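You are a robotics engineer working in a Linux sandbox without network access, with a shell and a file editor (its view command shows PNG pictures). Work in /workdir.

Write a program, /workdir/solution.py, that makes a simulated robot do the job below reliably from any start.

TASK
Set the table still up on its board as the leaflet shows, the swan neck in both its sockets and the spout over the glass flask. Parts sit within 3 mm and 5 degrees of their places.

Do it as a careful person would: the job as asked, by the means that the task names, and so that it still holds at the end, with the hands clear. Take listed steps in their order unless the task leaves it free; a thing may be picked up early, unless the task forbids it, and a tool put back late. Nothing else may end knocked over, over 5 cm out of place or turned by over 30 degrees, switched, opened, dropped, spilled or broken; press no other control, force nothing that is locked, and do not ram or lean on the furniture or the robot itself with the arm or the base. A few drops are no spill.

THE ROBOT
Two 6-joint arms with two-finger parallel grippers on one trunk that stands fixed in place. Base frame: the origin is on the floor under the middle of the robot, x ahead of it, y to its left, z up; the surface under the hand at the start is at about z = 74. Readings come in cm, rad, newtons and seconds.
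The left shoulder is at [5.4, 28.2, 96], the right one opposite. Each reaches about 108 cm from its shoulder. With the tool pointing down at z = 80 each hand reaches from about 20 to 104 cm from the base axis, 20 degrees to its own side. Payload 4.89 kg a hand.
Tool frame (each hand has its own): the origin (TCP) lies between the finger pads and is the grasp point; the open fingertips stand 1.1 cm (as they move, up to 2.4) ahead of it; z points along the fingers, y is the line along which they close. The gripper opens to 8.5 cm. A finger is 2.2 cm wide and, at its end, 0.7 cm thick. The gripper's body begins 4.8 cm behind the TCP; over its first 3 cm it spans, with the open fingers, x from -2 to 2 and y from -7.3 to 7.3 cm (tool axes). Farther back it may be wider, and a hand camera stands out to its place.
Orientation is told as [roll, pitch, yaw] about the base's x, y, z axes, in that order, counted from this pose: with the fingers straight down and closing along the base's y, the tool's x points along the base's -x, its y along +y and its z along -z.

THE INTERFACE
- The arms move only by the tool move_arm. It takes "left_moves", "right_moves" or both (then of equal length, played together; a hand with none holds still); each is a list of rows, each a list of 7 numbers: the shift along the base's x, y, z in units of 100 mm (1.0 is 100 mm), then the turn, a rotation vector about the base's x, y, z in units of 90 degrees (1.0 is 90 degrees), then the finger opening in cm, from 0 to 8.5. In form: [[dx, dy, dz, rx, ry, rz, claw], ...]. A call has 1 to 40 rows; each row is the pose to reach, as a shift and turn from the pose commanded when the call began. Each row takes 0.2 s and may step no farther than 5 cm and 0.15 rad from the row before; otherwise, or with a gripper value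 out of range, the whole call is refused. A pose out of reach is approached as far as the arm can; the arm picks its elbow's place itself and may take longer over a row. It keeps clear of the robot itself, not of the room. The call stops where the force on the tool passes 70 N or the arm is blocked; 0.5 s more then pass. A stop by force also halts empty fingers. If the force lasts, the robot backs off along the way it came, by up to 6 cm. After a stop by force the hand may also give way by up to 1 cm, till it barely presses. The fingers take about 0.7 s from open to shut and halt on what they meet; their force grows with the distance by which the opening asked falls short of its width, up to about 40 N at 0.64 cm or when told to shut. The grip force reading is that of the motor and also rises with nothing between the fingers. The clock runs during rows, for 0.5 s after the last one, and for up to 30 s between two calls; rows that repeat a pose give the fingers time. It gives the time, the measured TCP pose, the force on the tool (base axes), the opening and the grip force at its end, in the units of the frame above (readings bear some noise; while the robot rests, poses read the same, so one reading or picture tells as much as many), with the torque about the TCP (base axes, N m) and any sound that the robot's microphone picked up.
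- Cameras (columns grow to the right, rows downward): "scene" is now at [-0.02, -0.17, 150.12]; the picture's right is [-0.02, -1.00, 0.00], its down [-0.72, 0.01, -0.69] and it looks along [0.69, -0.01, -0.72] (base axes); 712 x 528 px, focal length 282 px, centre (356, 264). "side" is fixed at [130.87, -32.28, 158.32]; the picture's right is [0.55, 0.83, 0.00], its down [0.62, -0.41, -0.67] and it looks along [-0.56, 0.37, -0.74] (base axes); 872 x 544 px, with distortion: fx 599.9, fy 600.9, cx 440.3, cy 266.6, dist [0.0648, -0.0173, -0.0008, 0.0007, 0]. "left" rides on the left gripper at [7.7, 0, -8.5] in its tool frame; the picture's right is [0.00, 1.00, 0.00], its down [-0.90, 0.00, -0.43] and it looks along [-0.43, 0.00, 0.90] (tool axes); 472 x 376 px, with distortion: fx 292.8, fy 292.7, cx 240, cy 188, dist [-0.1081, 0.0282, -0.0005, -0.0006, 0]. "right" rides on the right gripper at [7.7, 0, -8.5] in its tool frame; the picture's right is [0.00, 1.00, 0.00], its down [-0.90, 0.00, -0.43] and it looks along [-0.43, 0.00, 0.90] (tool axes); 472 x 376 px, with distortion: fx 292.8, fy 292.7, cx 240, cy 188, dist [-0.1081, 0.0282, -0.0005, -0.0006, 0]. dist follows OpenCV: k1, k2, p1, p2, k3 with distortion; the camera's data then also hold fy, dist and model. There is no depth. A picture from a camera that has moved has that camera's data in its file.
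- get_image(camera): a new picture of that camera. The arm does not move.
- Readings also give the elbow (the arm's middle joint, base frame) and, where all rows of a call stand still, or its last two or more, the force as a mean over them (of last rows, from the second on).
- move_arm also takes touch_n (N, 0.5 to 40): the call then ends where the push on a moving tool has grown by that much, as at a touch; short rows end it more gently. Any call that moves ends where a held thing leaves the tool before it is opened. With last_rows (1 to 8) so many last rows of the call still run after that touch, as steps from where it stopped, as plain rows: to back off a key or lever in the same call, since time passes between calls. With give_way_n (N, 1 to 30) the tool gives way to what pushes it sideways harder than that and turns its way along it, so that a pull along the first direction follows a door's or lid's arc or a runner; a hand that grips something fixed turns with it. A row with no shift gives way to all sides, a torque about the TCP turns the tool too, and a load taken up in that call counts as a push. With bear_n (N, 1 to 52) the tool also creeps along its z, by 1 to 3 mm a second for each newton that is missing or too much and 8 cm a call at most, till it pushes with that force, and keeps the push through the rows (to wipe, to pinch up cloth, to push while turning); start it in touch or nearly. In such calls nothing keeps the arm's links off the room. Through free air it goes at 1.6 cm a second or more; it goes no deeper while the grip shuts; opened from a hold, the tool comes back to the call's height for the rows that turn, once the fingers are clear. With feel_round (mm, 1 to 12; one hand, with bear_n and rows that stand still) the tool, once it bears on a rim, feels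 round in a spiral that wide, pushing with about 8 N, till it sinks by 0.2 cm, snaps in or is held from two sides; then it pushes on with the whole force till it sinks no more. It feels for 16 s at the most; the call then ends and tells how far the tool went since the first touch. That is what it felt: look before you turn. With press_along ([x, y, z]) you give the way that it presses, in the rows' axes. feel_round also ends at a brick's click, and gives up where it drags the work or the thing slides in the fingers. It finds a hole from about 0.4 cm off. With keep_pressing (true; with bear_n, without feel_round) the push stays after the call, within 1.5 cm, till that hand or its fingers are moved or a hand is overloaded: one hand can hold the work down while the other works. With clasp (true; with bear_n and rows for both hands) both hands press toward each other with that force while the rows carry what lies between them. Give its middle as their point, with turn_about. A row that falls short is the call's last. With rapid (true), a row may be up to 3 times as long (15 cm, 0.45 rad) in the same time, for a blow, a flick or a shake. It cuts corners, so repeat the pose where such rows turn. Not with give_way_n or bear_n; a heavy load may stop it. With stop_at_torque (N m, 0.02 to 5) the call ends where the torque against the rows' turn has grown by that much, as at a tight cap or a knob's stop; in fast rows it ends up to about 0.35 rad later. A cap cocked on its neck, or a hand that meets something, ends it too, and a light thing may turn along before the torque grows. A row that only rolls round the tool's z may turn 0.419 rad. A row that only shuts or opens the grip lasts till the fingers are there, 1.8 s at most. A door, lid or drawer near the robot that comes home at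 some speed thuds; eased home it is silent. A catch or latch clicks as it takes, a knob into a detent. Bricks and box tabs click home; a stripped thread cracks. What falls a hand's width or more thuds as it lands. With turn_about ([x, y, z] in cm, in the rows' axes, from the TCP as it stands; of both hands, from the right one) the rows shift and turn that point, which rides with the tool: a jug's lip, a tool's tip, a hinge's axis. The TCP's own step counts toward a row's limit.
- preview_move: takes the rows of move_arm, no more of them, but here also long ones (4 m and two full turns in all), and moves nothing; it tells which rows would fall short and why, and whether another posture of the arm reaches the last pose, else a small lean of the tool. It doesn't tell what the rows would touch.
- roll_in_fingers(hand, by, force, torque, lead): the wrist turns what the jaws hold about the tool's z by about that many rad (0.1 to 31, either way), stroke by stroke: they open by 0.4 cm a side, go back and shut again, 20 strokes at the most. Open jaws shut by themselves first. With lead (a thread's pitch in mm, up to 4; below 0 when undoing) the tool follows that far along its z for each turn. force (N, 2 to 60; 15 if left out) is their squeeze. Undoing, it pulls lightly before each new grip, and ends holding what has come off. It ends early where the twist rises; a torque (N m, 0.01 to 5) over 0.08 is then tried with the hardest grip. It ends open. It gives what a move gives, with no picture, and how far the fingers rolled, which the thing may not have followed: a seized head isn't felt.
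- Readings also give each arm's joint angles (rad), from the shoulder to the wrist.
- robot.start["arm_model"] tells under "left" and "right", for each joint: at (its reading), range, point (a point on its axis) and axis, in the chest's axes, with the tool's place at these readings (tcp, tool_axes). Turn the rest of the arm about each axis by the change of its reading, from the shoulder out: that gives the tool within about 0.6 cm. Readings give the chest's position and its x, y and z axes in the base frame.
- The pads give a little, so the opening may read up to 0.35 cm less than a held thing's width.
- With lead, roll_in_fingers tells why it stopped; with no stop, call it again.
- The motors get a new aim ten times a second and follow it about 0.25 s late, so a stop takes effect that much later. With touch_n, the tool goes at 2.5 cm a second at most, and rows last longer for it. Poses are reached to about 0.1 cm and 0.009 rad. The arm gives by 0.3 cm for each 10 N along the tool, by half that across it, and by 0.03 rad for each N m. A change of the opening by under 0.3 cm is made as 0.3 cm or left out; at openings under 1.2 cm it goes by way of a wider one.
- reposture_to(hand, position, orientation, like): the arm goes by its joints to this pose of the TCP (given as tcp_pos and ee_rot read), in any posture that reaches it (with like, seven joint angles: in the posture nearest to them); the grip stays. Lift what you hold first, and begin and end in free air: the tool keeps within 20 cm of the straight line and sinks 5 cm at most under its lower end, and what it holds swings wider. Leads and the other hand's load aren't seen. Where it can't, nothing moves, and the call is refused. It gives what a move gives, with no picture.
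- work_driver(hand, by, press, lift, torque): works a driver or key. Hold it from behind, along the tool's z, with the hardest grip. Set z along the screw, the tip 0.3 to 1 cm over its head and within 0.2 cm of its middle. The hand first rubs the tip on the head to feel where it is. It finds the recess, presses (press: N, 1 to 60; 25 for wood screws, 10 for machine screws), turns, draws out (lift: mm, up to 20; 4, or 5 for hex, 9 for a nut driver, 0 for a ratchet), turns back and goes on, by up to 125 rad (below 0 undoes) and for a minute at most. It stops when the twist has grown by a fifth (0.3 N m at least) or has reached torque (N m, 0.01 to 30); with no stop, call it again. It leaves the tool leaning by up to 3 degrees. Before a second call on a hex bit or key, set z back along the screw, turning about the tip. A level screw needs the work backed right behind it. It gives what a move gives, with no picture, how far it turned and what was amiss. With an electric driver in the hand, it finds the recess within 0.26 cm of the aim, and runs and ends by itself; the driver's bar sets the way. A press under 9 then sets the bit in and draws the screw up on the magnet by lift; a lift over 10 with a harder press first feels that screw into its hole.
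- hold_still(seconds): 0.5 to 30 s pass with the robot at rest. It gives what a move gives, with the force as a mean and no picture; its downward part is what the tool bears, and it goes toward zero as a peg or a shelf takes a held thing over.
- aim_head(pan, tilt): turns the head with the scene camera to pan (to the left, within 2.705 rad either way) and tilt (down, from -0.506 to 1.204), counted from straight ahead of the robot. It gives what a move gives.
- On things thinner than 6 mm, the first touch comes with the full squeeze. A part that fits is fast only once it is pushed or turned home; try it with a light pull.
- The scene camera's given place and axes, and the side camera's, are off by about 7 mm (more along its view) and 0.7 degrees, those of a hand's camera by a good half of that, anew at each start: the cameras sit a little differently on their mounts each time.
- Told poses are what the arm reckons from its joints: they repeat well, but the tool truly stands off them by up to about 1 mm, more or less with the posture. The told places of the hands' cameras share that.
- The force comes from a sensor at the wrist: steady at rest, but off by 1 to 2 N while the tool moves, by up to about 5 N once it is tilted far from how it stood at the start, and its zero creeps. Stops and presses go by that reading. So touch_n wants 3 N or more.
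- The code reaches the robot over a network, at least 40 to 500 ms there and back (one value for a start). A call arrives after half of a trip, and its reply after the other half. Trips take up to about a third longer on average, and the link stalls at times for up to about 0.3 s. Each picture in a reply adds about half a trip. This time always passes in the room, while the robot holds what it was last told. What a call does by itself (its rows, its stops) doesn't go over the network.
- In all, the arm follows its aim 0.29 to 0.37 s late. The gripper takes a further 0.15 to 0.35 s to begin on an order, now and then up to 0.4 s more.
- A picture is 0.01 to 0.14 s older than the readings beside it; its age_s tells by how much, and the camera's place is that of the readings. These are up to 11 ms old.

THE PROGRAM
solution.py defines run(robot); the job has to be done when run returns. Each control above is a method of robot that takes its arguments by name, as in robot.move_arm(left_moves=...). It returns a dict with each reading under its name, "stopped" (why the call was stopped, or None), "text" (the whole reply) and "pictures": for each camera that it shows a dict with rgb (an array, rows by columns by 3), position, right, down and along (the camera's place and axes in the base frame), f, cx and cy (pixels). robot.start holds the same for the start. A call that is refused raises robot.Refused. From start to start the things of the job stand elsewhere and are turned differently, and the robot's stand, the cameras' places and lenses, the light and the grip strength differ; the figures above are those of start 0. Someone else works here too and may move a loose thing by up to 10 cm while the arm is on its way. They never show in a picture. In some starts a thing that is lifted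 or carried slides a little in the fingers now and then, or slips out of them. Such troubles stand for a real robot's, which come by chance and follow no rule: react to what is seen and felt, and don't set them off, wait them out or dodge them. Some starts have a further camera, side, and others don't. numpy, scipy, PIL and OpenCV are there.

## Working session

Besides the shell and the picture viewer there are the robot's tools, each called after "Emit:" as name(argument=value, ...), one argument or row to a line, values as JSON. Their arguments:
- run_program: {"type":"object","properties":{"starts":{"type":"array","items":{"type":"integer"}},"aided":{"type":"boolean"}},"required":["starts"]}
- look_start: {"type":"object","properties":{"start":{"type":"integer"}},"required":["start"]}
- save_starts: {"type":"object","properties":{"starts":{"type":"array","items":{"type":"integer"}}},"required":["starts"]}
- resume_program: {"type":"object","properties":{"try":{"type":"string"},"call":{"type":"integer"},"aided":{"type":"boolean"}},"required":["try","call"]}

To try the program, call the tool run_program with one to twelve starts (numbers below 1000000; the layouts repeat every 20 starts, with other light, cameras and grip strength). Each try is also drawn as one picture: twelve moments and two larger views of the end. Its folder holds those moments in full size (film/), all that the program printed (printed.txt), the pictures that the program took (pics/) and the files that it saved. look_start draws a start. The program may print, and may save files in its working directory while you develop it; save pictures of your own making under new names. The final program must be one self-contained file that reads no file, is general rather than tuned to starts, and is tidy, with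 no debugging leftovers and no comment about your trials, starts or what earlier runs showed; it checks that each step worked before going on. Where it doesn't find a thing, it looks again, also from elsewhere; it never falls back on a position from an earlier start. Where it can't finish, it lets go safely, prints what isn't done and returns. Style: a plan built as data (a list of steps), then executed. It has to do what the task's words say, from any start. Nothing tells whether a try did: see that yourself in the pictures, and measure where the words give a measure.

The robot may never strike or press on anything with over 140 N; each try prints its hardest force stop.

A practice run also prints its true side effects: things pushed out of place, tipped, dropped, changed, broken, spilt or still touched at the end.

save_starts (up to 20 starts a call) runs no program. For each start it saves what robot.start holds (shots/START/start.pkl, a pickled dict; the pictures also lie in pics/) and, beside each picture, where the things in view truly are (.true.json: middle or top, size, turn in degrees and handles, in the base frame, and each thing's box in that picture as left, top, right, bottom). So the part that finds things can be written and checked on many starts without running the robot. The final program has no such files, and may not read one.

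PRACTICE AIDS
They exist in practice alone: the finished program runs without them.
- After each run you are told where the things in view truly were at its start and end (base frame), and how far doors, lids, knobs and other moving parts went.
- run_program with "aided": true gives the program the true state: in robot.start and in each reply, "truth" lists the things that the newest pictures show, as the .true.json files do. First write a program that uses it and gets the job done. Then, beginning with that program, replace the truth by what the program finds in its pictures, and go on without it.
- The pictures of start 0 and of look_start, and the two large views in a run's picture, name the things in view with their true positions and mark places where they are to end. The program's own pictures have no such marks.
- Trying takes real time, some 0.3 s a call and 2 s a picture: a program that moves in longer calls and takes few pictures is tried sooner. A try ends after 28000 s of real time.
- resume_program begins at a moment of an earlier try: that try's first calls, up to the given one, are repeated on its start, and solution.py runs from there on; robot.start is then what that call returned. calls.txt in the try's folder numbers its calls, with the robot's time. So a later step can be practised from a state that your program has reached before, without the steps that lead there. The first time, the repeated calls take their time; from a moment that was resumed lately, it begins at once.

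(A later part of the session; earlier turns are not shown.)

```bash
cd /workdir; wc -l src/*.py; cat src/f_route.py
```

```text
   84 src/a_geom.py
  163 src/b_shape.py
  172 src/c_things.py
  171 src/d_view.py
  415 src/d_wfind.py
  166 src/e_arm.py
  205 src/f_route.py
  511 src/g_job.py
 1887 total


# ---------------------------------------------------------------- choosing grips and ways

TILTS = np.radians([0, 8, 15, 21, 27, 34, 41, -12, -22, -32])
STEEP_TILTS = np.radians([-140, -130, -90, -75, -60, -50, -40, -30, -15, 0, 15, 30, 40, 50, 60, 75, 130, 140])
OPEN_TO_TAKE, OPEN_TO_LEAVE = 2.2, 1.1
EMPTY_HEIGHT, CARRY_HEIGHT = 10.5, 3.0
ROOMY = 2.5
STRAIGHT = np.arange(0, 5, 1.5)[:, None] * UP
# The fingers go round a toppled part, and off it again, along their own length.
BACK_OFF = [pose(-back * UP) for back in (1.5, 3, 5)]

# An arm takes a thing with the tool at `take` and sets it down at `goal` with the tool at `leave`.
Move = namedtuple("Move", "cost arm take leave goal width")


@lru_cache(maxsize=64)
def hand_balls(opening):
    """Balls (x, y, z, radius) in the tool frame that fill the fingers, the gripper and its camera."""
    balls = [(0, y, -6.9, 2.1) for y in (-1.3, 1.3)] + [(0, y, -8, 2.2) for y in (-4, 4)]
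    balls += [(0, 0, z, 4.2) for z in (-11, -15, -19)] + [(0, 0, -24, 5.5), (4.5, 0, -10, 2.5), (8.2, 0, -9.7, 2.8)]
    for frame, (wide, long, thick), flare in finger_bars(opening):
        for share in np.linspace(0, 1, int(long / thick * 1.1) + 1):
            half = wide + share * (flare - wide) - thick + 0.05
            balls += [(*carry(frame, (x, (2 * share - 1) * (long - thick), 0)), thick + 0.05)
                      for x in np.linspace(-half, half, int(half / thick * 1.2) + 2)]
    return np.array(balls)


def bottom_of(tool, balls):
    return (carry(tool, balls[:, :3])[:, 2] - balls[:, 3]).min()


class Space:
    """The room that some things leave on the table, and how good tool poses are in it."""

    def __init__(self, things, table):
        self.tree = cKDTree(skin_of(things, fine=True), 64, compact_nodes=False, balanced_tree=False)
        self.table = table

    def clearance(self, arm, tools, balls):
        centres, radii = arm.body(tools, balls)
        gaps = np.minimum(self.table[1, 0] - centres[..., 0], centres[..., 2] - TABLE_Z + 0.3)
        for chosen, most in ((radii < 1, 3.1), (radii >= 1, 8.1)):
            found = self.tree.query(centres[..., chosen, :], distance_upper_bound=most)[0]
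            gaps[..., chosen] = np.minimum(gaps[..., chosen], found)
        return np.minimum((gaps - radii).min(-1), ROOMY)

    def risks(self, arm, ways, openings):
        """What the nearness of things says against each way, with the fingers at each of the openings."""
        gaps = np.min([self.clearance(arm, ways, hand_balls(opening)) for opening in openings], (0, 2))
        return np.where(gaps > 0.1, 3 * np.exp(-gaps / 0.6) + 4 * ramp(gaps, 0.35, 0.1), np.inf)

    def way(self, arm, end, load=()):
        """Up, across and down to the end pose, as low as keeps the hand and its load clear."""
        start, hand = arm.aim, hand_balls(round(arm.opening, 1))
        balls = np.concatenate([hand, np.reshape(load, (-1, 4))])
        ends = np.array([start, end])
        bottoms = np.array([bottom_of(tool, balls) for tool in ends])
        near = gap_xy(start, end) < 2.5 and np.linalg.norm(turn_between(start, end)) < 0.2
        needed = min(self.clearance(arm, ends, balls).min() - 0.2, ROOMY) if near else ROOMY
        usual = TABLE_Z + (CARRY_HEIGHT if len(load) else EMPTY_HEIGHT)
        lowest, best = bottoms.max() if near else max(bottoms.min(), usual), None
        for level in np.arange(lowest, lowest + 25, 1.5):
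            first, second = (raised(tool, max(level - bottom, 0)) for tool, bottom in zip(ends, bottoms))
            legs = [arm.path(start, first, 2), arm.path(first, second, 3), arm.path(second, end, 2)]
            margin = self.clearance(arm, legs[1], balls).min() - needed
            margin = min(margin, 20 * (arm.posture(np.concatenate(legs)).slack.min() - 0.02))
            if self.clearance(arm, legs[2], hand).min() < -0.2:
                break
            if best is None or margin > best[0]:
                best = margin, list(np.concatenate(legs))
            if margin >= 0:
                break
        return best[1] if best and best[0] > -1.5 else None

    def skim(self, arm, end, load):
        """As much of the way to the end pose as a load can make just over the table, from where a fall is short."""
        balls = np.concatenate([hand_balls(round(arm.opening, 1)), load])
        start = raised(arm.aim, max(TABLE_Z + CARRY_HEIGHT - bottom_of(arm.aim, balls), 0))
        tools = arm.path(start, raised(end, (start - end)[2, 3]), 1)
        clear = (self.clearance(arm, tools, balls) >= ROOMY) & (arm.posture(tools).slack > 0.05)
        stop = np.argmin([*clear, False]) - 3
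        return [*line(arm.aim, start), *arm.path(start, tools[stop], 3)] if stop > 4 else []


def toppled(frame):
    return lean_of(frame) > 0.7


def entry_to(take, frame):
    """The tool pose down to which the hand comes straight, on its way to take a part that rests at this pose."""
    return take @ BACK_OFF[-1] if toppled(frame) else take


@lru_cache
def holds_of(name, lying):
    """The ways to hold a thing: tool poses in its frame, the widths gripped, and what speaks against each."""
    skin, holds = cKDTree(skin_of({name: np.eye(4)}, fine=True)), []
    for grip, tilt in itertools.product(*((KINDS[name].lying, STEEP_TILTS) if lying else (KINDS[name].grips, TILTS))):
        back = 0.9 * np.sin(tilt) if grip.depth < 1 and not lying else 0
        tool = grip.frame @ tool_pose((0, 0, 0), 0, tilt) @ pose((-back, 0, grip.depth - finger_tip(grip.width)))
        balls = hand_balls(grip.width + OPEN_TO_LEAVE)
        gap = (skin.query(carry(tool, balls[:, :3]))[0] - balls[:, 3]).min()
        if gap > 0.05:
            holds.append((tool, grip.width, grip.cost + tilt ** 2 * (5.2 if tilt < 0 else 4) + 3 * ramp(gap, 0.35, 0)))
    return [np.array(column) for column in zip(*holds)]


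def strains(arm, ways):
    """What the arm's reach and joints say against each way."""
    posture = arm.posture(ways)
    stretch, slack = posture.stretch.min(-1), posture.slack.min(-1)
    strain = 2 * np.exp((1 - stretch) / 1.5) + np.exp(-slack / 0.2) + 0.05 * posture.roll[..., 0] ** 2
    level = (np.abs(ways[..., 2, 1]).max(-1) < 0.65) & (ways[..., 2, 2].max(-1) < -0.25)
    return np.where((stretch > 0.8) & (slack > 0.12) & level, strain, np.inf)


def viewpoint(helper, holder, space, frame):
    """The tool pose from which one hand best sees the side of the neck that the other holds, or None."""
    middle, (centres, radii) = carry(frame, SHAPES["neck"].middle), holder.body(holder.aim, hand_balls(1.0))
    tools = np.array([tool_pose(middle, yaw, tilt) @ pose(-away * UP) for yaw in np.radians(range(-120, 121, 15))
                      for tilt in np.radians((25, 40, 55)) for away in (20, 27, 35, 45)])
    eyes = np.array([carry(tool, HAND_EYE) for tool in tools])
    rays = np.linspace(carry(frame, NECK_LINE[::3]), eyes[:, None], 25, axis=2)[:, :, 2:]
    hand = cKDTree(centres[radii > 2]).query(rays)[0] < 4
    hidden = (hand | (space.tree.query(rays, distance_upper_bound=1)[0] < 1)).any(2).mean(1)
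    costs = (strains(helper, tools[:, None]) + (unit(eyes - middle) @ frame[:3, :3]) ** 2 @ (8, 0, 3) + 10 * hidden
             + np.linalg.norm(eyes - middle, axis=1) / 8)
    for tool in tools[np.argsort(costs)[:np.isfinite(costs).sum()]]:
        way = helper.arc_to(tool)
        own, own_radii = helper.body(way, hand_balls(8.5))
        gap = (np.linalg.norm(own[:, :, None] - centres, axis=-1) - own_radii[:, None] - radii).min()
        room = space.clearance(helper, way, hand_balls(8.5)).min()
        if gap > 12 and room > 2.4 and helper.posture(way).slack.min() > 0.02:
            return tool
    return None


def best_move(arms, space, name, source, goal, lifts=STRAIGHT):
    """The arm and grip that bring a thing from source to goal most safely, or None."""
    holds, widths, hold_costs = holds_of(name, toppled(source))
    ends, backs = [], BACK_OFF if toppled(source) else []
    for frame, shifts in ((source, STRAIGHT), (goal, lifts)):
        tools = lookalikes(name, frame) @ holds[:, None]
        ends.append(np.stack([pose(lift) @ tools for lift in shifts] + [tools @ back for back in backs], 2))
    options = []
    for arm in arms:
        costs = np.stack([strains(arm, ways) for ways in ends], 1)
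        options += [(hold_costs[hold] + costs[hold].min(1).sum(), arm, hold, costs[hold]) for hold in range(len(holds))]
    best = Move(np.inf, *[None] * 5)
    for bound, arm, hold, costs in sorted(options, key=lambda option: option[0]):
        if bound >= best.cost:
            break
        for cost, ways, more in zip(costs, ends, (OPEN_TO_TAKE, OPEN_TO_LEAVE)):
            reached = np.isfinite(cost) & np.isfinite(costs.min(1)).all()
            cost[reached] += space.risks(arm, ways[hold, reached], (widths[hold], min(widths[hold] + more, 8.5)))
        take, leave = (ways[hold, cost.argmin(), 0] for ways, cost in zip(ends, costs))
        if (cost := hold_costs[hold] + costs.min(1).sum()) < best.cost:
            if arm.posture(arm.path(raised(take, 10), raised(leave, 10), 3.5)).slack.min() > 0.02:
                best = Move(cost, arm, take, leave, leave @ inverse(take) @ source, widths[hold])
    return best if best.arm else None


def free_spots(table, things, name):
    """Roomy places on the table that both arms reach well, best first."""
    near, tree = table[0, 0], cKDTree(skin_of({k: v for k, v in things.items() if k != name})[:, :2])
    spots = np.stack(np.meshgrid(np.arange(near + 9, near + 45, 2), np.arange(-36, 37, 2.0)), -1).reshape(-1, 2)
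    room = tree.query(spots)[0] - SHAPES[name].radius
    inside = ((spots > table[0] + 8) & (spots < table[1] - 8)).all(1)
    merit = np.minimum(room, 7) - 0.1 * np.hypot(spots[:, 0] - near - 15, spots[:, 1])
    chosen = []
    for spot in spots[inside & (room > 2)][np.argsort(-merit[inside & (room > 2)])]:
        if len(chosen) < 3 and all(np.linalg.norm(spot - other) > 10 for other in chosen):
            chosen.append(spot)
    return [pose((*spot, TABLE_Z)) for spot in chosen]


def places_aside(table, things, name):
    """Where a part can be stood: the neck on its rest, another on a free spot."""
    if name == "neck":
        return [raised(things["rest"], NECK_ON_REST)] if "rest" in things else []
    turns = np.radians(range(0, 360, 60) if KINDS[name].fold else [0])
    return [spot @ spun(turn) for spot in free_spots(table, things, name) for turn in turns]


def next_move(arms, table, things, name, goal, lifts, may_roll=True):
    """The move to the goal, or the first on a safer way there with a new grip; and whether it is the last."""
    source, space = things[name], Space(without(things, name), table)
    direct = best_move(arms, space, name, source, goal, lifts)
    options = [(direct.cost + 20 * (toppled(source) and name != "neck"), direct, True)] if direct else []
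    for aside in () if options and options[0][0] < 6 else places_aside(table, things, name):
        first = best_move(arms, space, name, source, aside)
        if second := first and best_move(arms, space, name, aside, goal, lifts):
            options.append((first.cost + second.cost + 2, first, False))
    if options:
        return min(options, key=lambda option: option[0])[1:]
    if may_roll and toppled(source):
        spots, turns = free_spots(table, things, name)[:1], np.radians(range(0, 360, 45))
        for stance, spot, turn in itertools.product(stances_of(name)[1:], spots, turns):
            first = best_move(arms, space, name, source, spot @ spun(turn) @ stance)
            if first and next_move(arms, table, {**things, name: first.goal}, name, goal, lifts, False)[0]:
                return first, False
    return None, False
```

```bash
cd /workdir; cat src/g_job.py
```

```text
# ---------------------------------------------------------------- the plan

# seat: where the part ends, in the frame of its base. on: the parts that take it.
# hover: the height from which it is let down. aside: how far along the board it stays off until then.
# caught: the height over its seat below which the part is surely inside what takes it.
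Step = namedtuple("Step", "part seat on hover aside caught base", defaults=("board",))

PLAN = [
    Step("burner", (-8, 0, 1.8), (), 2.0, 0, 0.25),
    Step("trivet", (-8, 0, 1.8), (), 2.0, 0, 0.3),
    Step("boiler", (-8, 0, 5.7), ("trivet",), 2.5, 0, 0.35),
    Step("sieve", (-8, 0, 11.1), ("boiler",), 3.2, 0, 0.6),
    Step("column", (-8, 0, 11.7), ("boiler",), 2.5, 0, 0.5),
    Step("dome", (-8, 0, 15.7), ("column",), 2.5, 0, 0.5),
    Step("flask", (11, 0, 1.8), (), 0.7, 0.7, 0.25),
    Step("cooler", (5, 0, 7.8), (), 2.5, 0, 0.25),
    Step("neck", (-1.5, 0, 15.6), ("dome", "cooler"), 2.7, 0, 0.6),
]
BACK_ON_REST = Step("neck", (0, 0, NECK_ON_REST), (), 2.7, 0, 0.6, "rest")
STEPS = {step.part: step for step in PLAN}
PARTS = list(STEPS)
MOST_SHIFT, MOST_TURN = 0.3, np.radians(5)

# Where each hand looks from: beyond the table's near edge, to its own side, and its yaw in degrees.
SURVEYS = [[(12, 42, 0), (12, 14, 0), (36, 12, 0), (24, 8, 90), (32, 26, 160), (36, 42, 0), (24, 48, -90)],
           [(6, 30, -40), (6, 4, 30), (24, 4, -40), (18, 24, 60), (20, 36, 130), (44, 24, 40), (40, 40, -50)]]
SURVEY_Z = 108.0

# Shifts along and across the fingers and turns about the vertical, tried three at a time where a part won't go in.
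NUDGES = [[(0, 0, 0), (0.3, 0, 0), (-0.3, 0, 0)], [(0, 0, 0), (0, 0.25, 0), (0, -0.25, 0)],
          [(0, 0, 0), (0, 0, 0.035), (0, 0, -0.035)]]
# How far a part may have slid down and turned in the fingers, and its play about such a guess.
SLIDES, TWISTS = (0, 0.4, 0.8, 1.2, 1.6), (-0.1, -0.05, 0, 0.05, 0.1)
USUAL_PLAY = (0.1, 0.04, 0.4, 0.005, 0.03, 0.005)
PLAY = {"trivet": (0.15, 0.1, 0.4, 0.03, 0.05, 0.08), "cooler": (0.1, 0.04, 0.4, 0.005, 0.03, 0.08)}
MOST_SAG = 6.0
MOST_TRIES, MOST_REPEATS = 14, 6


class Load:
    """A part in an arm's fingers.

    `held` is its pose in the tool's frame, `source` the pose it was taken from, `sag` how much lower it may hang.
    """

    def __init__(self, arm, name, frame, view, things):
        self.arm, self.name, self.held = arm, name, inverse(arm.tool) @ frame
        self.source, self.things, self.slid, self.sag = frame, things, False, 0
        self.remember(view)

    @property
    def frame(self):
        return self.arm.tool @ self.held

    @property
    def balls(self):
        points = skin_of({self.name: self.held})[::3]
        points = np.r_[points, points - self.sag * self.arm.tool[2, :3]] if self.sag else points
        return np.c_[points, np.full(len(points), 0.2)]

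    def measure(self, views, guesses, reaches=CLOSE):
        """The best match of the part in the views, fitted from guesses of its pose in the tool's frame."""
        name, tool, matches = self.name, self.arm.tool, []
        pivot = pose((*self.frame[:2, 3], top_of(name, self.frame) - 1)) @ self.arm.across
        leeway = Leeway(pivot, np.array(PLAY.get(name, USUAL_PLAY)))
        for guess in guesses:
            things = {**self.things, name: tool @ guess}
            things.update(fit(views, things, {name: leeway}, reaches))
            matches.append(match(views, things, name))
        best = max(matches, key=lambda found: found.edges)
        return best._replace(frame=inverse(tool) @ best.frame)

    def remember(self, view):
        """Keeps how the part shows in the hand's own camera while its pose is known."""
        self.seen = self.measure([view], [self.held])

    def follow(self, views):
        """Corrects the part's pose if the views show that it has moved in the fingers."""
        if len(views) == 1:
            return self.follow_slide(views[0])
        kept = settled(views, self.things, self.name, [self.frame], CLOSE[2:], height=1.0, lean=0.3)
        found = refined(views, self.things, self.name, self.frame, self.arm.tool[:3, 3])
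        if found.evidence > kept.evidence + 20:
            self.held, self.slid = inverse(self.arm.tool) @ found.frame, True
            self.remember(views[0])

    def follow_slide(self, view):
        """The same from the hand's own camera alone, by how the part showed in it before."""
        slides = [inverse(self.arm.tool) @ raised(self.frame, -slide) for slide in SLIDES]
        seen, other = self.measure([view], [self.held]), self.measure([view], slides, WIDE)
        seen = other if other.edges > 1.14 * seen.edges else seen
        if self.name in PLAY:
            other = self.measure([view], [seen.frame @ spun(twist) for twist in TWISTS])
            seen = other if other.edges > 1.03 * seen.edges else seen
        slide = seen.frame @ inverse(self.seen.frame)
        points, normals, *_ = view.edges(self.name, {self.name: view.tool @ self.seen.frame}, 1.5)
        shifts = view.project(carry(view.tool @ slide @ inverse(view.tool), points)) - view.project(points)
        if np.percentile(np.abs((shifts * normals).sum(1)), 98) > 4:
            self.held, self.seen, self.slid = slide @ self.held, seen, True


class Job:
    def __init__(self, robot):
        self.robot = robot
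        self.arms = [Arm(robot, hand) for hand in HANDS]
        self.cameras = {name: Camera() for name in (*HANDS, "scene")}
        self.surveys = itertools.cycle(SURVEYS)
        self.things, self.sights, self.missing, self.done = {}, {}, {}, []
        self.tries, self.seatings, self.troubles = Counter(), Counter(), Counter()
        self.table = self.load = None

    # ------------------------------------------------------------ moving

    def other(self, arm):
        return self.arms[arm is self.arms[0]]

    def travel(self, arm, tool):
        self.park(self.other(arm))
        way = Space(self.things, self.table).way(arm, arm.drawn_in(tool), self.load.balls if self.load else ())
        if way is None:
            raise Trouble("there is no clear way")
        if not arm.follow(way):
            if self.load:
                self.load.sag = MOST_SAG
            raise Trouble("the arm did not arrive")

    def park(self, arm):
        if not arm.parked:
            arm.rise_to(SURVEY_Z)
            arm.swing(arm.berth, 8.5)

    def past_helper(self, move):
        """Makes a move with the load, and again with the other arm parked if it fell short without a touch."""
        arm = self.load.arm
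        if not move() and not arm.reading["stopped"]:
            self.park(self.other(arm))
            move()

    # ------------------------------------------------------------ looking

    def look(self, arm):
        picture = self.robot.get_image(camera=arm.hand)["pictures"][arm.hand]
        return View(picture, self.cameras[arm.hand], arm.tool, arm.opening)

    def sweep(self):
        """Pictures of the whole table from the head and both hands."""
        for arm in self.arms:
            self.park(arm)
        views = [View(self.robot.get_image(camera="scene")["pictures"]["scene"], self.cameras["scene"])]
        near, stations = Chart(views).table()[0, 0], next(self.surveys)
        for arm in self.arms:
            for ahead, aside, yaw in stations:
                arm.swing(tool_pose((near + ahead, aside * arm.side, SURVEY_Z), np.radians(yaw) * arm.side))
                views.append(self.look(arm))
            self.park(arm)
        return views

    def look_round(self, spot):
        """Pictures of a spot from three sides."""
        arm = min(self.arms, key=lambda one: np.linalg.norm(one.foot[:2] - spot[:2]) - 20 * (one.aim[2, 3] < SURVEY_Z))
        self.park(self.other(arm))
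        heading, views = np.arctan2(*(spot - arm.foot)[1::-1]), []
        height = max(TABLE_Z + 24, spot[2] + 14, *[top_of(name, self.things[name]) + 6 for name in self.done])
        for yaw in heading + np.radians([0, 80, -80]):
            tool = tool_pose((*(spot[:2] - 6 * np.array([np.cos(yaw), np.sin(yaw)])), height), yaw)
            with suppress(Trouble):
                self.travel(arm, tool)
            arm.set_claw(8.5)
            views.append(self.look(arm))
        return views

    def survey(self):
        views = []
        for _ in SURVEYS:
            views += self.sweep()
            self.things = recognise(views, PARTS)
            if all(name in self.things for name in ("board", *PARTS)):
                break
        self.table = Chart(views).table()
        for name, frame in self.things.items():
            self.sights[name] = best_views([view for view in views if view.tool is not None], frame[:3, 3], 3)
        self.missing = {name: None for name in ("board", *PARTS) if name not in self.things}

    def miss(self, name):
        """Notes that a thing has to be looked for before anything else is done."""
        self.missing[name] = self.things[name][:3, 3]
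        if name in self.done:
            self.done.remove(name)

    def refind(self, name, view, most=1.5):
        """Measures a thing anew where it was."""
        before, others = self.things[name], without(self.things, name)
        found = settled([view], others, name, [before])
        off = apart(name, found.frame, before)
        if off > most or not borne_out([view], {**others, name: found.frame}, name, 0.25 if toppled(before) else 0.33):
            raise Trouble(f"the {name} is not where it was")
        self.sights[name] = (self.sights[name][-5:] if off < 0.5 else []) + [view]
        start = before if off < 0.5 else found.frame
        self.things.update(fit(self.sights[name], {**others, name: start}, {name: standing(name, start)}, CLOSE))

    def search(self, name):
        """Looks for a thing round the spot where it was last, then all over the table."""
        spot, found, views = self.missing[name], {}, []
        if spot is not None:
            views = self.look_round(spot)
            bounds = np.clip([spot[:2] - 30, spot[:2] + 30], self.table[0] - 3, self.table[1] + 3)
            found = self.at_seat(name, spot, views) or self.locate(name, views, *bounds)
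        if name not in found:
            views = self.sweep()[1:]
            found = self.locate(name, views, self.table[0] - 3, self.table[1] + 3)
        if name not in found:
            raise Trouble(f"the {name} is nowhere to be seen")
        if name == "board":
            found.update({part: found[name] @ inverse(self.things[name]) @ self.things[part] for part in self.done})
        self.things.update(found)
        if name in MARKS:
            self.things[name] = aim_mark(views, self.things, name)
        self.sights[name] = best_views(views, found[name][:3, 3], 3)
        del self.missing[name]
        if name in STEPS and self.misfit(STEPS[name]) < min(0.85 + 0.1 * self.seatings[name], 1.3):
            self.done.append(name)

    def locate(self, name, views, *bounds):
        """Finds a thing standing clear of the others, or else a part as it has fallen."""
        chart, others = Chart(views, *bounds), without(self.things, *self.missing)
        if name == "board":
            return identify(chart, without(others, *self.done), [name], least=0.15)
        if name == "neck":
            found = identify_neck(chart, without(others, "rest"))
        else:
            found = identify(chart, others, [name], least=0.45)
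        if name not in found:
            found.update(identify_fallen(Chart(views, *bounds, on_wood=True), {**others, **found}, name))
        return found

    def at_seat(self, name, spot, views):
        """Finds a part that was last near its seat there, and measures the board in the same views."""
        board = self.things.get("board")
        if name not in STEPS or gap_xy(pose(spot), board @ pose(STEPS[name].seat)) > 4:
            return {}
        seat, others = pose(STEPS[name].seat), without(self.things, name)
        found = fit(views, {**others, name: board @ seat}, {"board": standing("board", board, 0.3, 0.02)})
        seen = find_seated(views, {**others, **found}, name, [found["board"] @ seat])
        return {**found, name: seen.frame} if min(seen.edges, seen.crown) > 0.3 else {}

    def misfit(self, step):
        """How far a part is from its seat, as a share of what is allowed."""
        off, fold = inverse(self.things["board"] @ pose(step.seat)) @ self.things[step.part], KINDS[step.part].fold
        turn = np.hypot(wrapped(yaw_of(off), 2 * np.pi / fold) if fold else 0, lean_of(off))
        return max(np.linalg.norm(off[:3, 3]) / MOST_SHIFT, turn / MOST_TURN)

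    def watch(self):
        """Measures the held part anew and gives the pictures. The neck is also seen from its side by the other hand."""
        arm, helper = self.load.arm, self.other(self.load.arm)
        if self.load.name == "neck" and helper.parked:
            tool = viewpoint(helper, arm, Space(self.things, self.table), self.load.frame)
            if tool is not None:
                helper.swing(tool)
                arm.rest()
        views = [self.look(one) for one in ((arm,) if helper.parked else (arm, helper))]
        self.load.follow(views)
        return views

    # ------------------------------------------------------------ handling

    def goal(self, step):
        """A part's seat: between where its base has it and where the parts that take it stand."""
        goal = self.things[step.base] @ pose(step.seat)
        if step.on:
            middles = np.array([self.things[name][:2, 3] for name in step.on])
            goal[:2, 3] += 0.6 * (middles.mean(0) - goal[:2, 3])
            if len(middles) == 2:
                goal = goal @ spun(0.6 * wrapped(np.arctan2(*(middles[1] - middles[0])[::-1]) - yaw_of(goal)))
        return goal

    def lifts(self, step):
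        """The ways into and out of a part's seat, as shifts from it."""
        heights = np.r_[np.linspace(0, step.hover, 3), step.hover + np.array([0.8, 1.6, 2.4, 3.5])]
        straight = heights[:, None] * UP
        return np.r_[straight, straight[2:] + step.aside * self.things["board"][:3, 0]] if step.aside else straight

    def approach(self, step):
        """Brings a hand over the part and makes sure of the part's place. Gives the move, and if it is the last."""
        name = step.part
        move, last = next_move(self.arms, self.table, self.things, name, self.goal(step), self.lifts(step))
        if move is None:
            raise Trouble(f"no grip brings the {name} to its place")
        arm, hold = move.arm, inverse(self.things[name]) @ move.take
        for clear in (4.9,) if toppled(self.things[name]) else (15.4, 4.9):
            entry = entry_to(self.things[name] @ hold, self.things[name])
            above = raised(entry, top_of(name, self.things[name]) + clear - entry[2, 3])
            if Space(self.things, self.table).clearance(arm, above, hand_balls(round(arm.opening, 1))) < 1:
                arm.set_claw(move.width + OPEN_TO_TAKE)
            self.travel(arm, above)
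            self.refind(name, self.look(arm))
        return move._replace(take=self.things[name] @ hold), last

    def take(self, name, move):
        arm, entry = move.arm, entry_to(move.take, self.things[name])
        arm.go(raised(entry, arm.aim[2, 3] - entry[2, 3]), move.width + OPEN_TO_TAKE)
        above = arm.aim
        way = line(above, entry, 0.5) + line(entry, move.take, 0.5)
        try:
            if not arm.follow(way, touch_n=5):
                if not toppled(self.things[name]) or np.linalg.norm((arm.tool - move.take)[:3, 3]) > 0.4:
                    raise Trouble(f"the fingers met something at the {name}")
                arm.go(raised(arm.aim, 0.2))
            self.refind(name, self.look(arm), 0.6)
            arm.set_claw(0)
            if abs(arm.opening - move.width) > 0.45:
                raise Trouble(f"the fingers missed the {name}")
        except Trouble:
            arm.set_claw(move.width + OPEN_TO_TAKE)
            arm.follow([tool for tool in way[::-1] if tool[2, 3] > arm.aim[2, 3]] or [above])
            raise
        view, frame = self.look(arm), self.things.pop(name)
        turns = name in ("trivet", "neck") or toppled(frame)
        squeeze = Leeway(pose(arm.tool[:3, 3]) @ arm.across, np.array([0.01, 0.2, 0, 0, 0, 0.08 * turns]))
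        reaches = (15, 12, *WIDE) if name == "trivet" or toppled(frame) else CLOSE
        frame = fit([view], {**self.things, name: frame}, {name: squeeze}, reaches)[name]
        self.load, arm.gripped = Load(arm, name, frame, view, self.things), arm.opening
        if not arm.go(raised(arm.aim, 2), step=0.6):
            raise Trouble(f"the {name} does not come up")

    def easiest(self, frames):
        """Of the tool poses that have the held part at one of these poses, the safest, or else the last."""
        arm, tools = self.load.arm, np.array(frames) @ inverse(self.load.held)
        ways = np.stack([pose(lift) @ tools for lift in STRAIGHT], 1)
        risks = Space(self.things, self.table).risks(arm, ways, [round(arm.opening + OPEN_TO_LEAVE, 1)])
        costs = strains(arm, ways) + risks
        return tools[costs.argmin() if np.isfinite(costs).any() else -1]

    def tool_for(self, goal, leave):
        """The tool pose that has the held part at the goal, turned about as the pose `leave` has it."""
        turn, fold = yaw_of(leave @ self.load.held) - yaw_of(goal), KINDS[self.load.name].fold
        turn -= wrapped(turn, 2 * np.pi / fold) if fold else 0
        return goal @ spun(turn) @ inverse(self.load.held)

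    def line_up(self, step):
        """Measures the held part and what it goes on in the same pictures."""
        views = self.watch()
        things = {**self.things, step.part: self.load.frame}
        leeways = {name: standing(name, things[name], 0.4, 0.02) for name in (step.base, *step.on)}
        for name, frame in fit(views, things, leeways, CLOSE).items():
            found = match(views, {**things, name: frame}, name)
            if found.points > 60 and found.edges < 0.2:
                self.miss(name)
                raise Trouble(f"the {name} is not where it was")
            self.things[name] = between(things[name], frame, 0.6 if apart(name, frame, things[name]) < 0.4 else 1)

    def lower(self, tool):
        """Lets the part down till it rests, and presses it home if that is above the tool pose."""
        arm = self.load.arm
        self.past_helper(lambda: arm.follow(line(arm.aim, raised(tool, -0.8), 0.12, eased=False), touch_n=4))
        arm.rest()
        for _ in range(5):
            before = arm.tool[2, 3]
            if before < tool[2, 3] + 0.12:
                break
            arm.follow([arm.aim] * 10, bear_n=5, give_way_n=1.5, press_along=[0, 0, -1])
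            if arm.tool[2, 3] > before - 0.04:
                break

    def let_go(self, frame):
        """Opens the fingers on a part that rests at this pose, and lifts the hand off it."""
        arm, name, source = self.load.arm, self.load.name, self.load.source
        opening, self.load, arm.gripped = arm.gripped + OPEN_TO_LEAVE, None, None
        self.things[name], self.sights[name] = frame, []
        arm.set_claw(opening)
        self.park(self.other(arm))
        if toppled(source):
            arm.go(arm.aim @ BACK_OFF[-1], step=0.6)
        arm.rise_to(top_of(name, frame) + 5, 1.2)

    def hover(self, step, leave, nudge=(0, 0, 0)):
        """Brings the part over its seat. Gives the tool pose that seats it."""
        load, arm = self.load, self.load.arm
        if gap_xy(load.frame, self.goal(step)) > 3 or toppled(load.frame):
            off_seat = step.aside * self.things["board"][:3, 0] + (step.hover + 3 * toppled(load.source)) * UP
            first = pose(off_seat) @ self.tool_for(self.goal(step), leave)
            if step.part != "neck" and step.seat[2] > CARRY_HEIGHT and not toppled(load.frame):
                arm.follow(Space(self.things, self.table).skim(arm, first, load.balls))
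            self.travel(arm, first)
        for _ in range(5):
            self.line_up(step)
            tool = self.tool_for(pose(carry(arm.across, (*nudge[:2], 0))) @ self.goal(step) @ spun(nudge[2]), leave)
            off = max(gap_xy(tool, arm.tool), 5 * np.linalg.norm(turn_between(tool, arm.tool)))
            if off > 0.8:
                self.park(self.other(arm))
            self.past_helper(lambda: arm.go(raised(tool, step.hover), step=0.5))
            if off < 0.15:
                return tool
        raise Trouble(f"the {step.part} does not stay over its seat")

    def seat(self, step, leave):
        load, arm, is_neck = self.load, self.load.arm, step.part == "neck"
        self.seatings[step.part] += 1
        for nudge in NUDGES[(self.seatings[step.part] - 1) % len(NUDGES)]:
            self.lower(self.hover(step, leave, nudge))
            self.watch()
            goal = self.goal(step)
            high = (load.frame - goal)[2, 3]
            if -0.45 < (apart("neck", load.frame, goal) if is_neck else high) < step.caught:
                self.let_go(set_upright(load.frame, goal[2, 3]))
                return self.inspect(step, arm, load.slid or abs(high) > 0.18 or is_neck)
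            arm.go(raised(arm.aim, step.hover - min(high, 1)), step=0.5)
        raise Trouble(f"the {step.part} does not go in")

    def inspect(self, step, arm, doubtful):
        """Counts a part as done if one picture leaves no doubt; else it is to be looked at from all sides."""
        name, view = step.part, self.look(arm)
        self.things.update(fit([view], self.things, {name: standing(name, self.things[name], 0.2, 0.03)}, CLOSE))
        if doubtful or self.misfit(step) > 0.75 or not borne_out([view], self.things, name, 0.35):
            self.miss(name)
        else:
            self.done.append(name)

    def put_down(self, frames):
        """Sets the held part down at the safest of these poses, to be looked at anew."""
        load, tool = self.load, self.easiest(frames)
        rests = places_aside(self.table, without(self.things, *self.missing), "neck") if load.name == "neck" else []
        if rests and apart("neck", tool @ load.held, rests[0]) < 1.5:
            tool = self.hover(BACK_ON_REST, tool)
        else:
            self.travel(load.arm, raised(tool, 2.5 + load.sag))
        self.lower(tool)
        self.let_go(load.frame)
        self.miss(load.name)

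    def unload(self):
        """Empties the hand after a step has gone wrong."""
        load = self.load
        if load.arm.lost_hold:
            self.let_go(load.frame)
            self.missing[load.name] = self.things.pop(load.name)[:3, 3] * [1, 1, 0] + UP * TABLE_Z
        else:
            self.put_down([*places_aside(self.table, self.things, load.name), load.source])

    # ------------------------------------------------------------ the whole job

    def do(self, step):
        try:
            move, last = self.approach(step)
            self.take(step.part, move)
        except Trouble:
            if not self.load:
                self.miss(step.part)
            raise
        if last:
            self.seat(step, move.leave)
        else:
            self.put_down([move.goal])

    def review(self):
        """Looks the finished still over, and counts no part as done that plainly doesn't show at its seat."""
        views = self.look_round(self.things["board"][:3, 3])
        for name in list(self.done):
            seen = match(views, self.things, name)
            if seen.points > 150 and seen.edges < 0.2:
                self.done.remove(name)

    def advance(self):
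        """Does what is due next. Tells whether there is more to do."""
        step = next((step for step in PLAN if step.part not in self.done), None)
        if self.load:
            self.unload()
        elif self.missing:
            self.search("board" if "board" in self.missing else next(iter(self.missing)))
        elif step and self.tries[step.part] < MOST_TRIES:
            self.tries[step.part] += 1
            self.do(step)
        else:
            return False
        return True

    def work(self):
        """Goes through the plan, and on after troubles unless the same one keeps coming back."""
        self.survey()
        while max(self.troubles.values(), default=0) < MOST_REPEATS:
            try:
                if not self.advance():
                    return self.review()
            except (Trouble, self.robot.Refused) as trouble:
                print(f"Setback: {trouble}.")
                self.troubles[len(self.done), str(trouble)] += 1

    def wind_up(self):
        """Empties the hands, takes them out of the way and tells what is not done."""
        with suppress(Trouble, self.robot.Refused):
            if self.load:
                self.unload()
        if load := self.load:
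            load.arm.gripped, drop = load.arm.opening, skin_of({load.name: load.frame})[:, 2].min() - TABLE_Z
            with suppress(Trouble):
                self.lower(raised(load.arm.aim, -drop))
            self.let_go(load.frame)
        for arm in self.arms:
            self.park(arm)
        undone = [name for name in PARTS if name not in self.done]
        print(f"Not in place: {', '.join(undone)}." if undone else "The still is set up.")


def run(robot):
    job = Job(robot)
    try:
        job.work()
    except Exception as error:
        print(f"Stopped by {error!r}.")
    job.wind_up()
```

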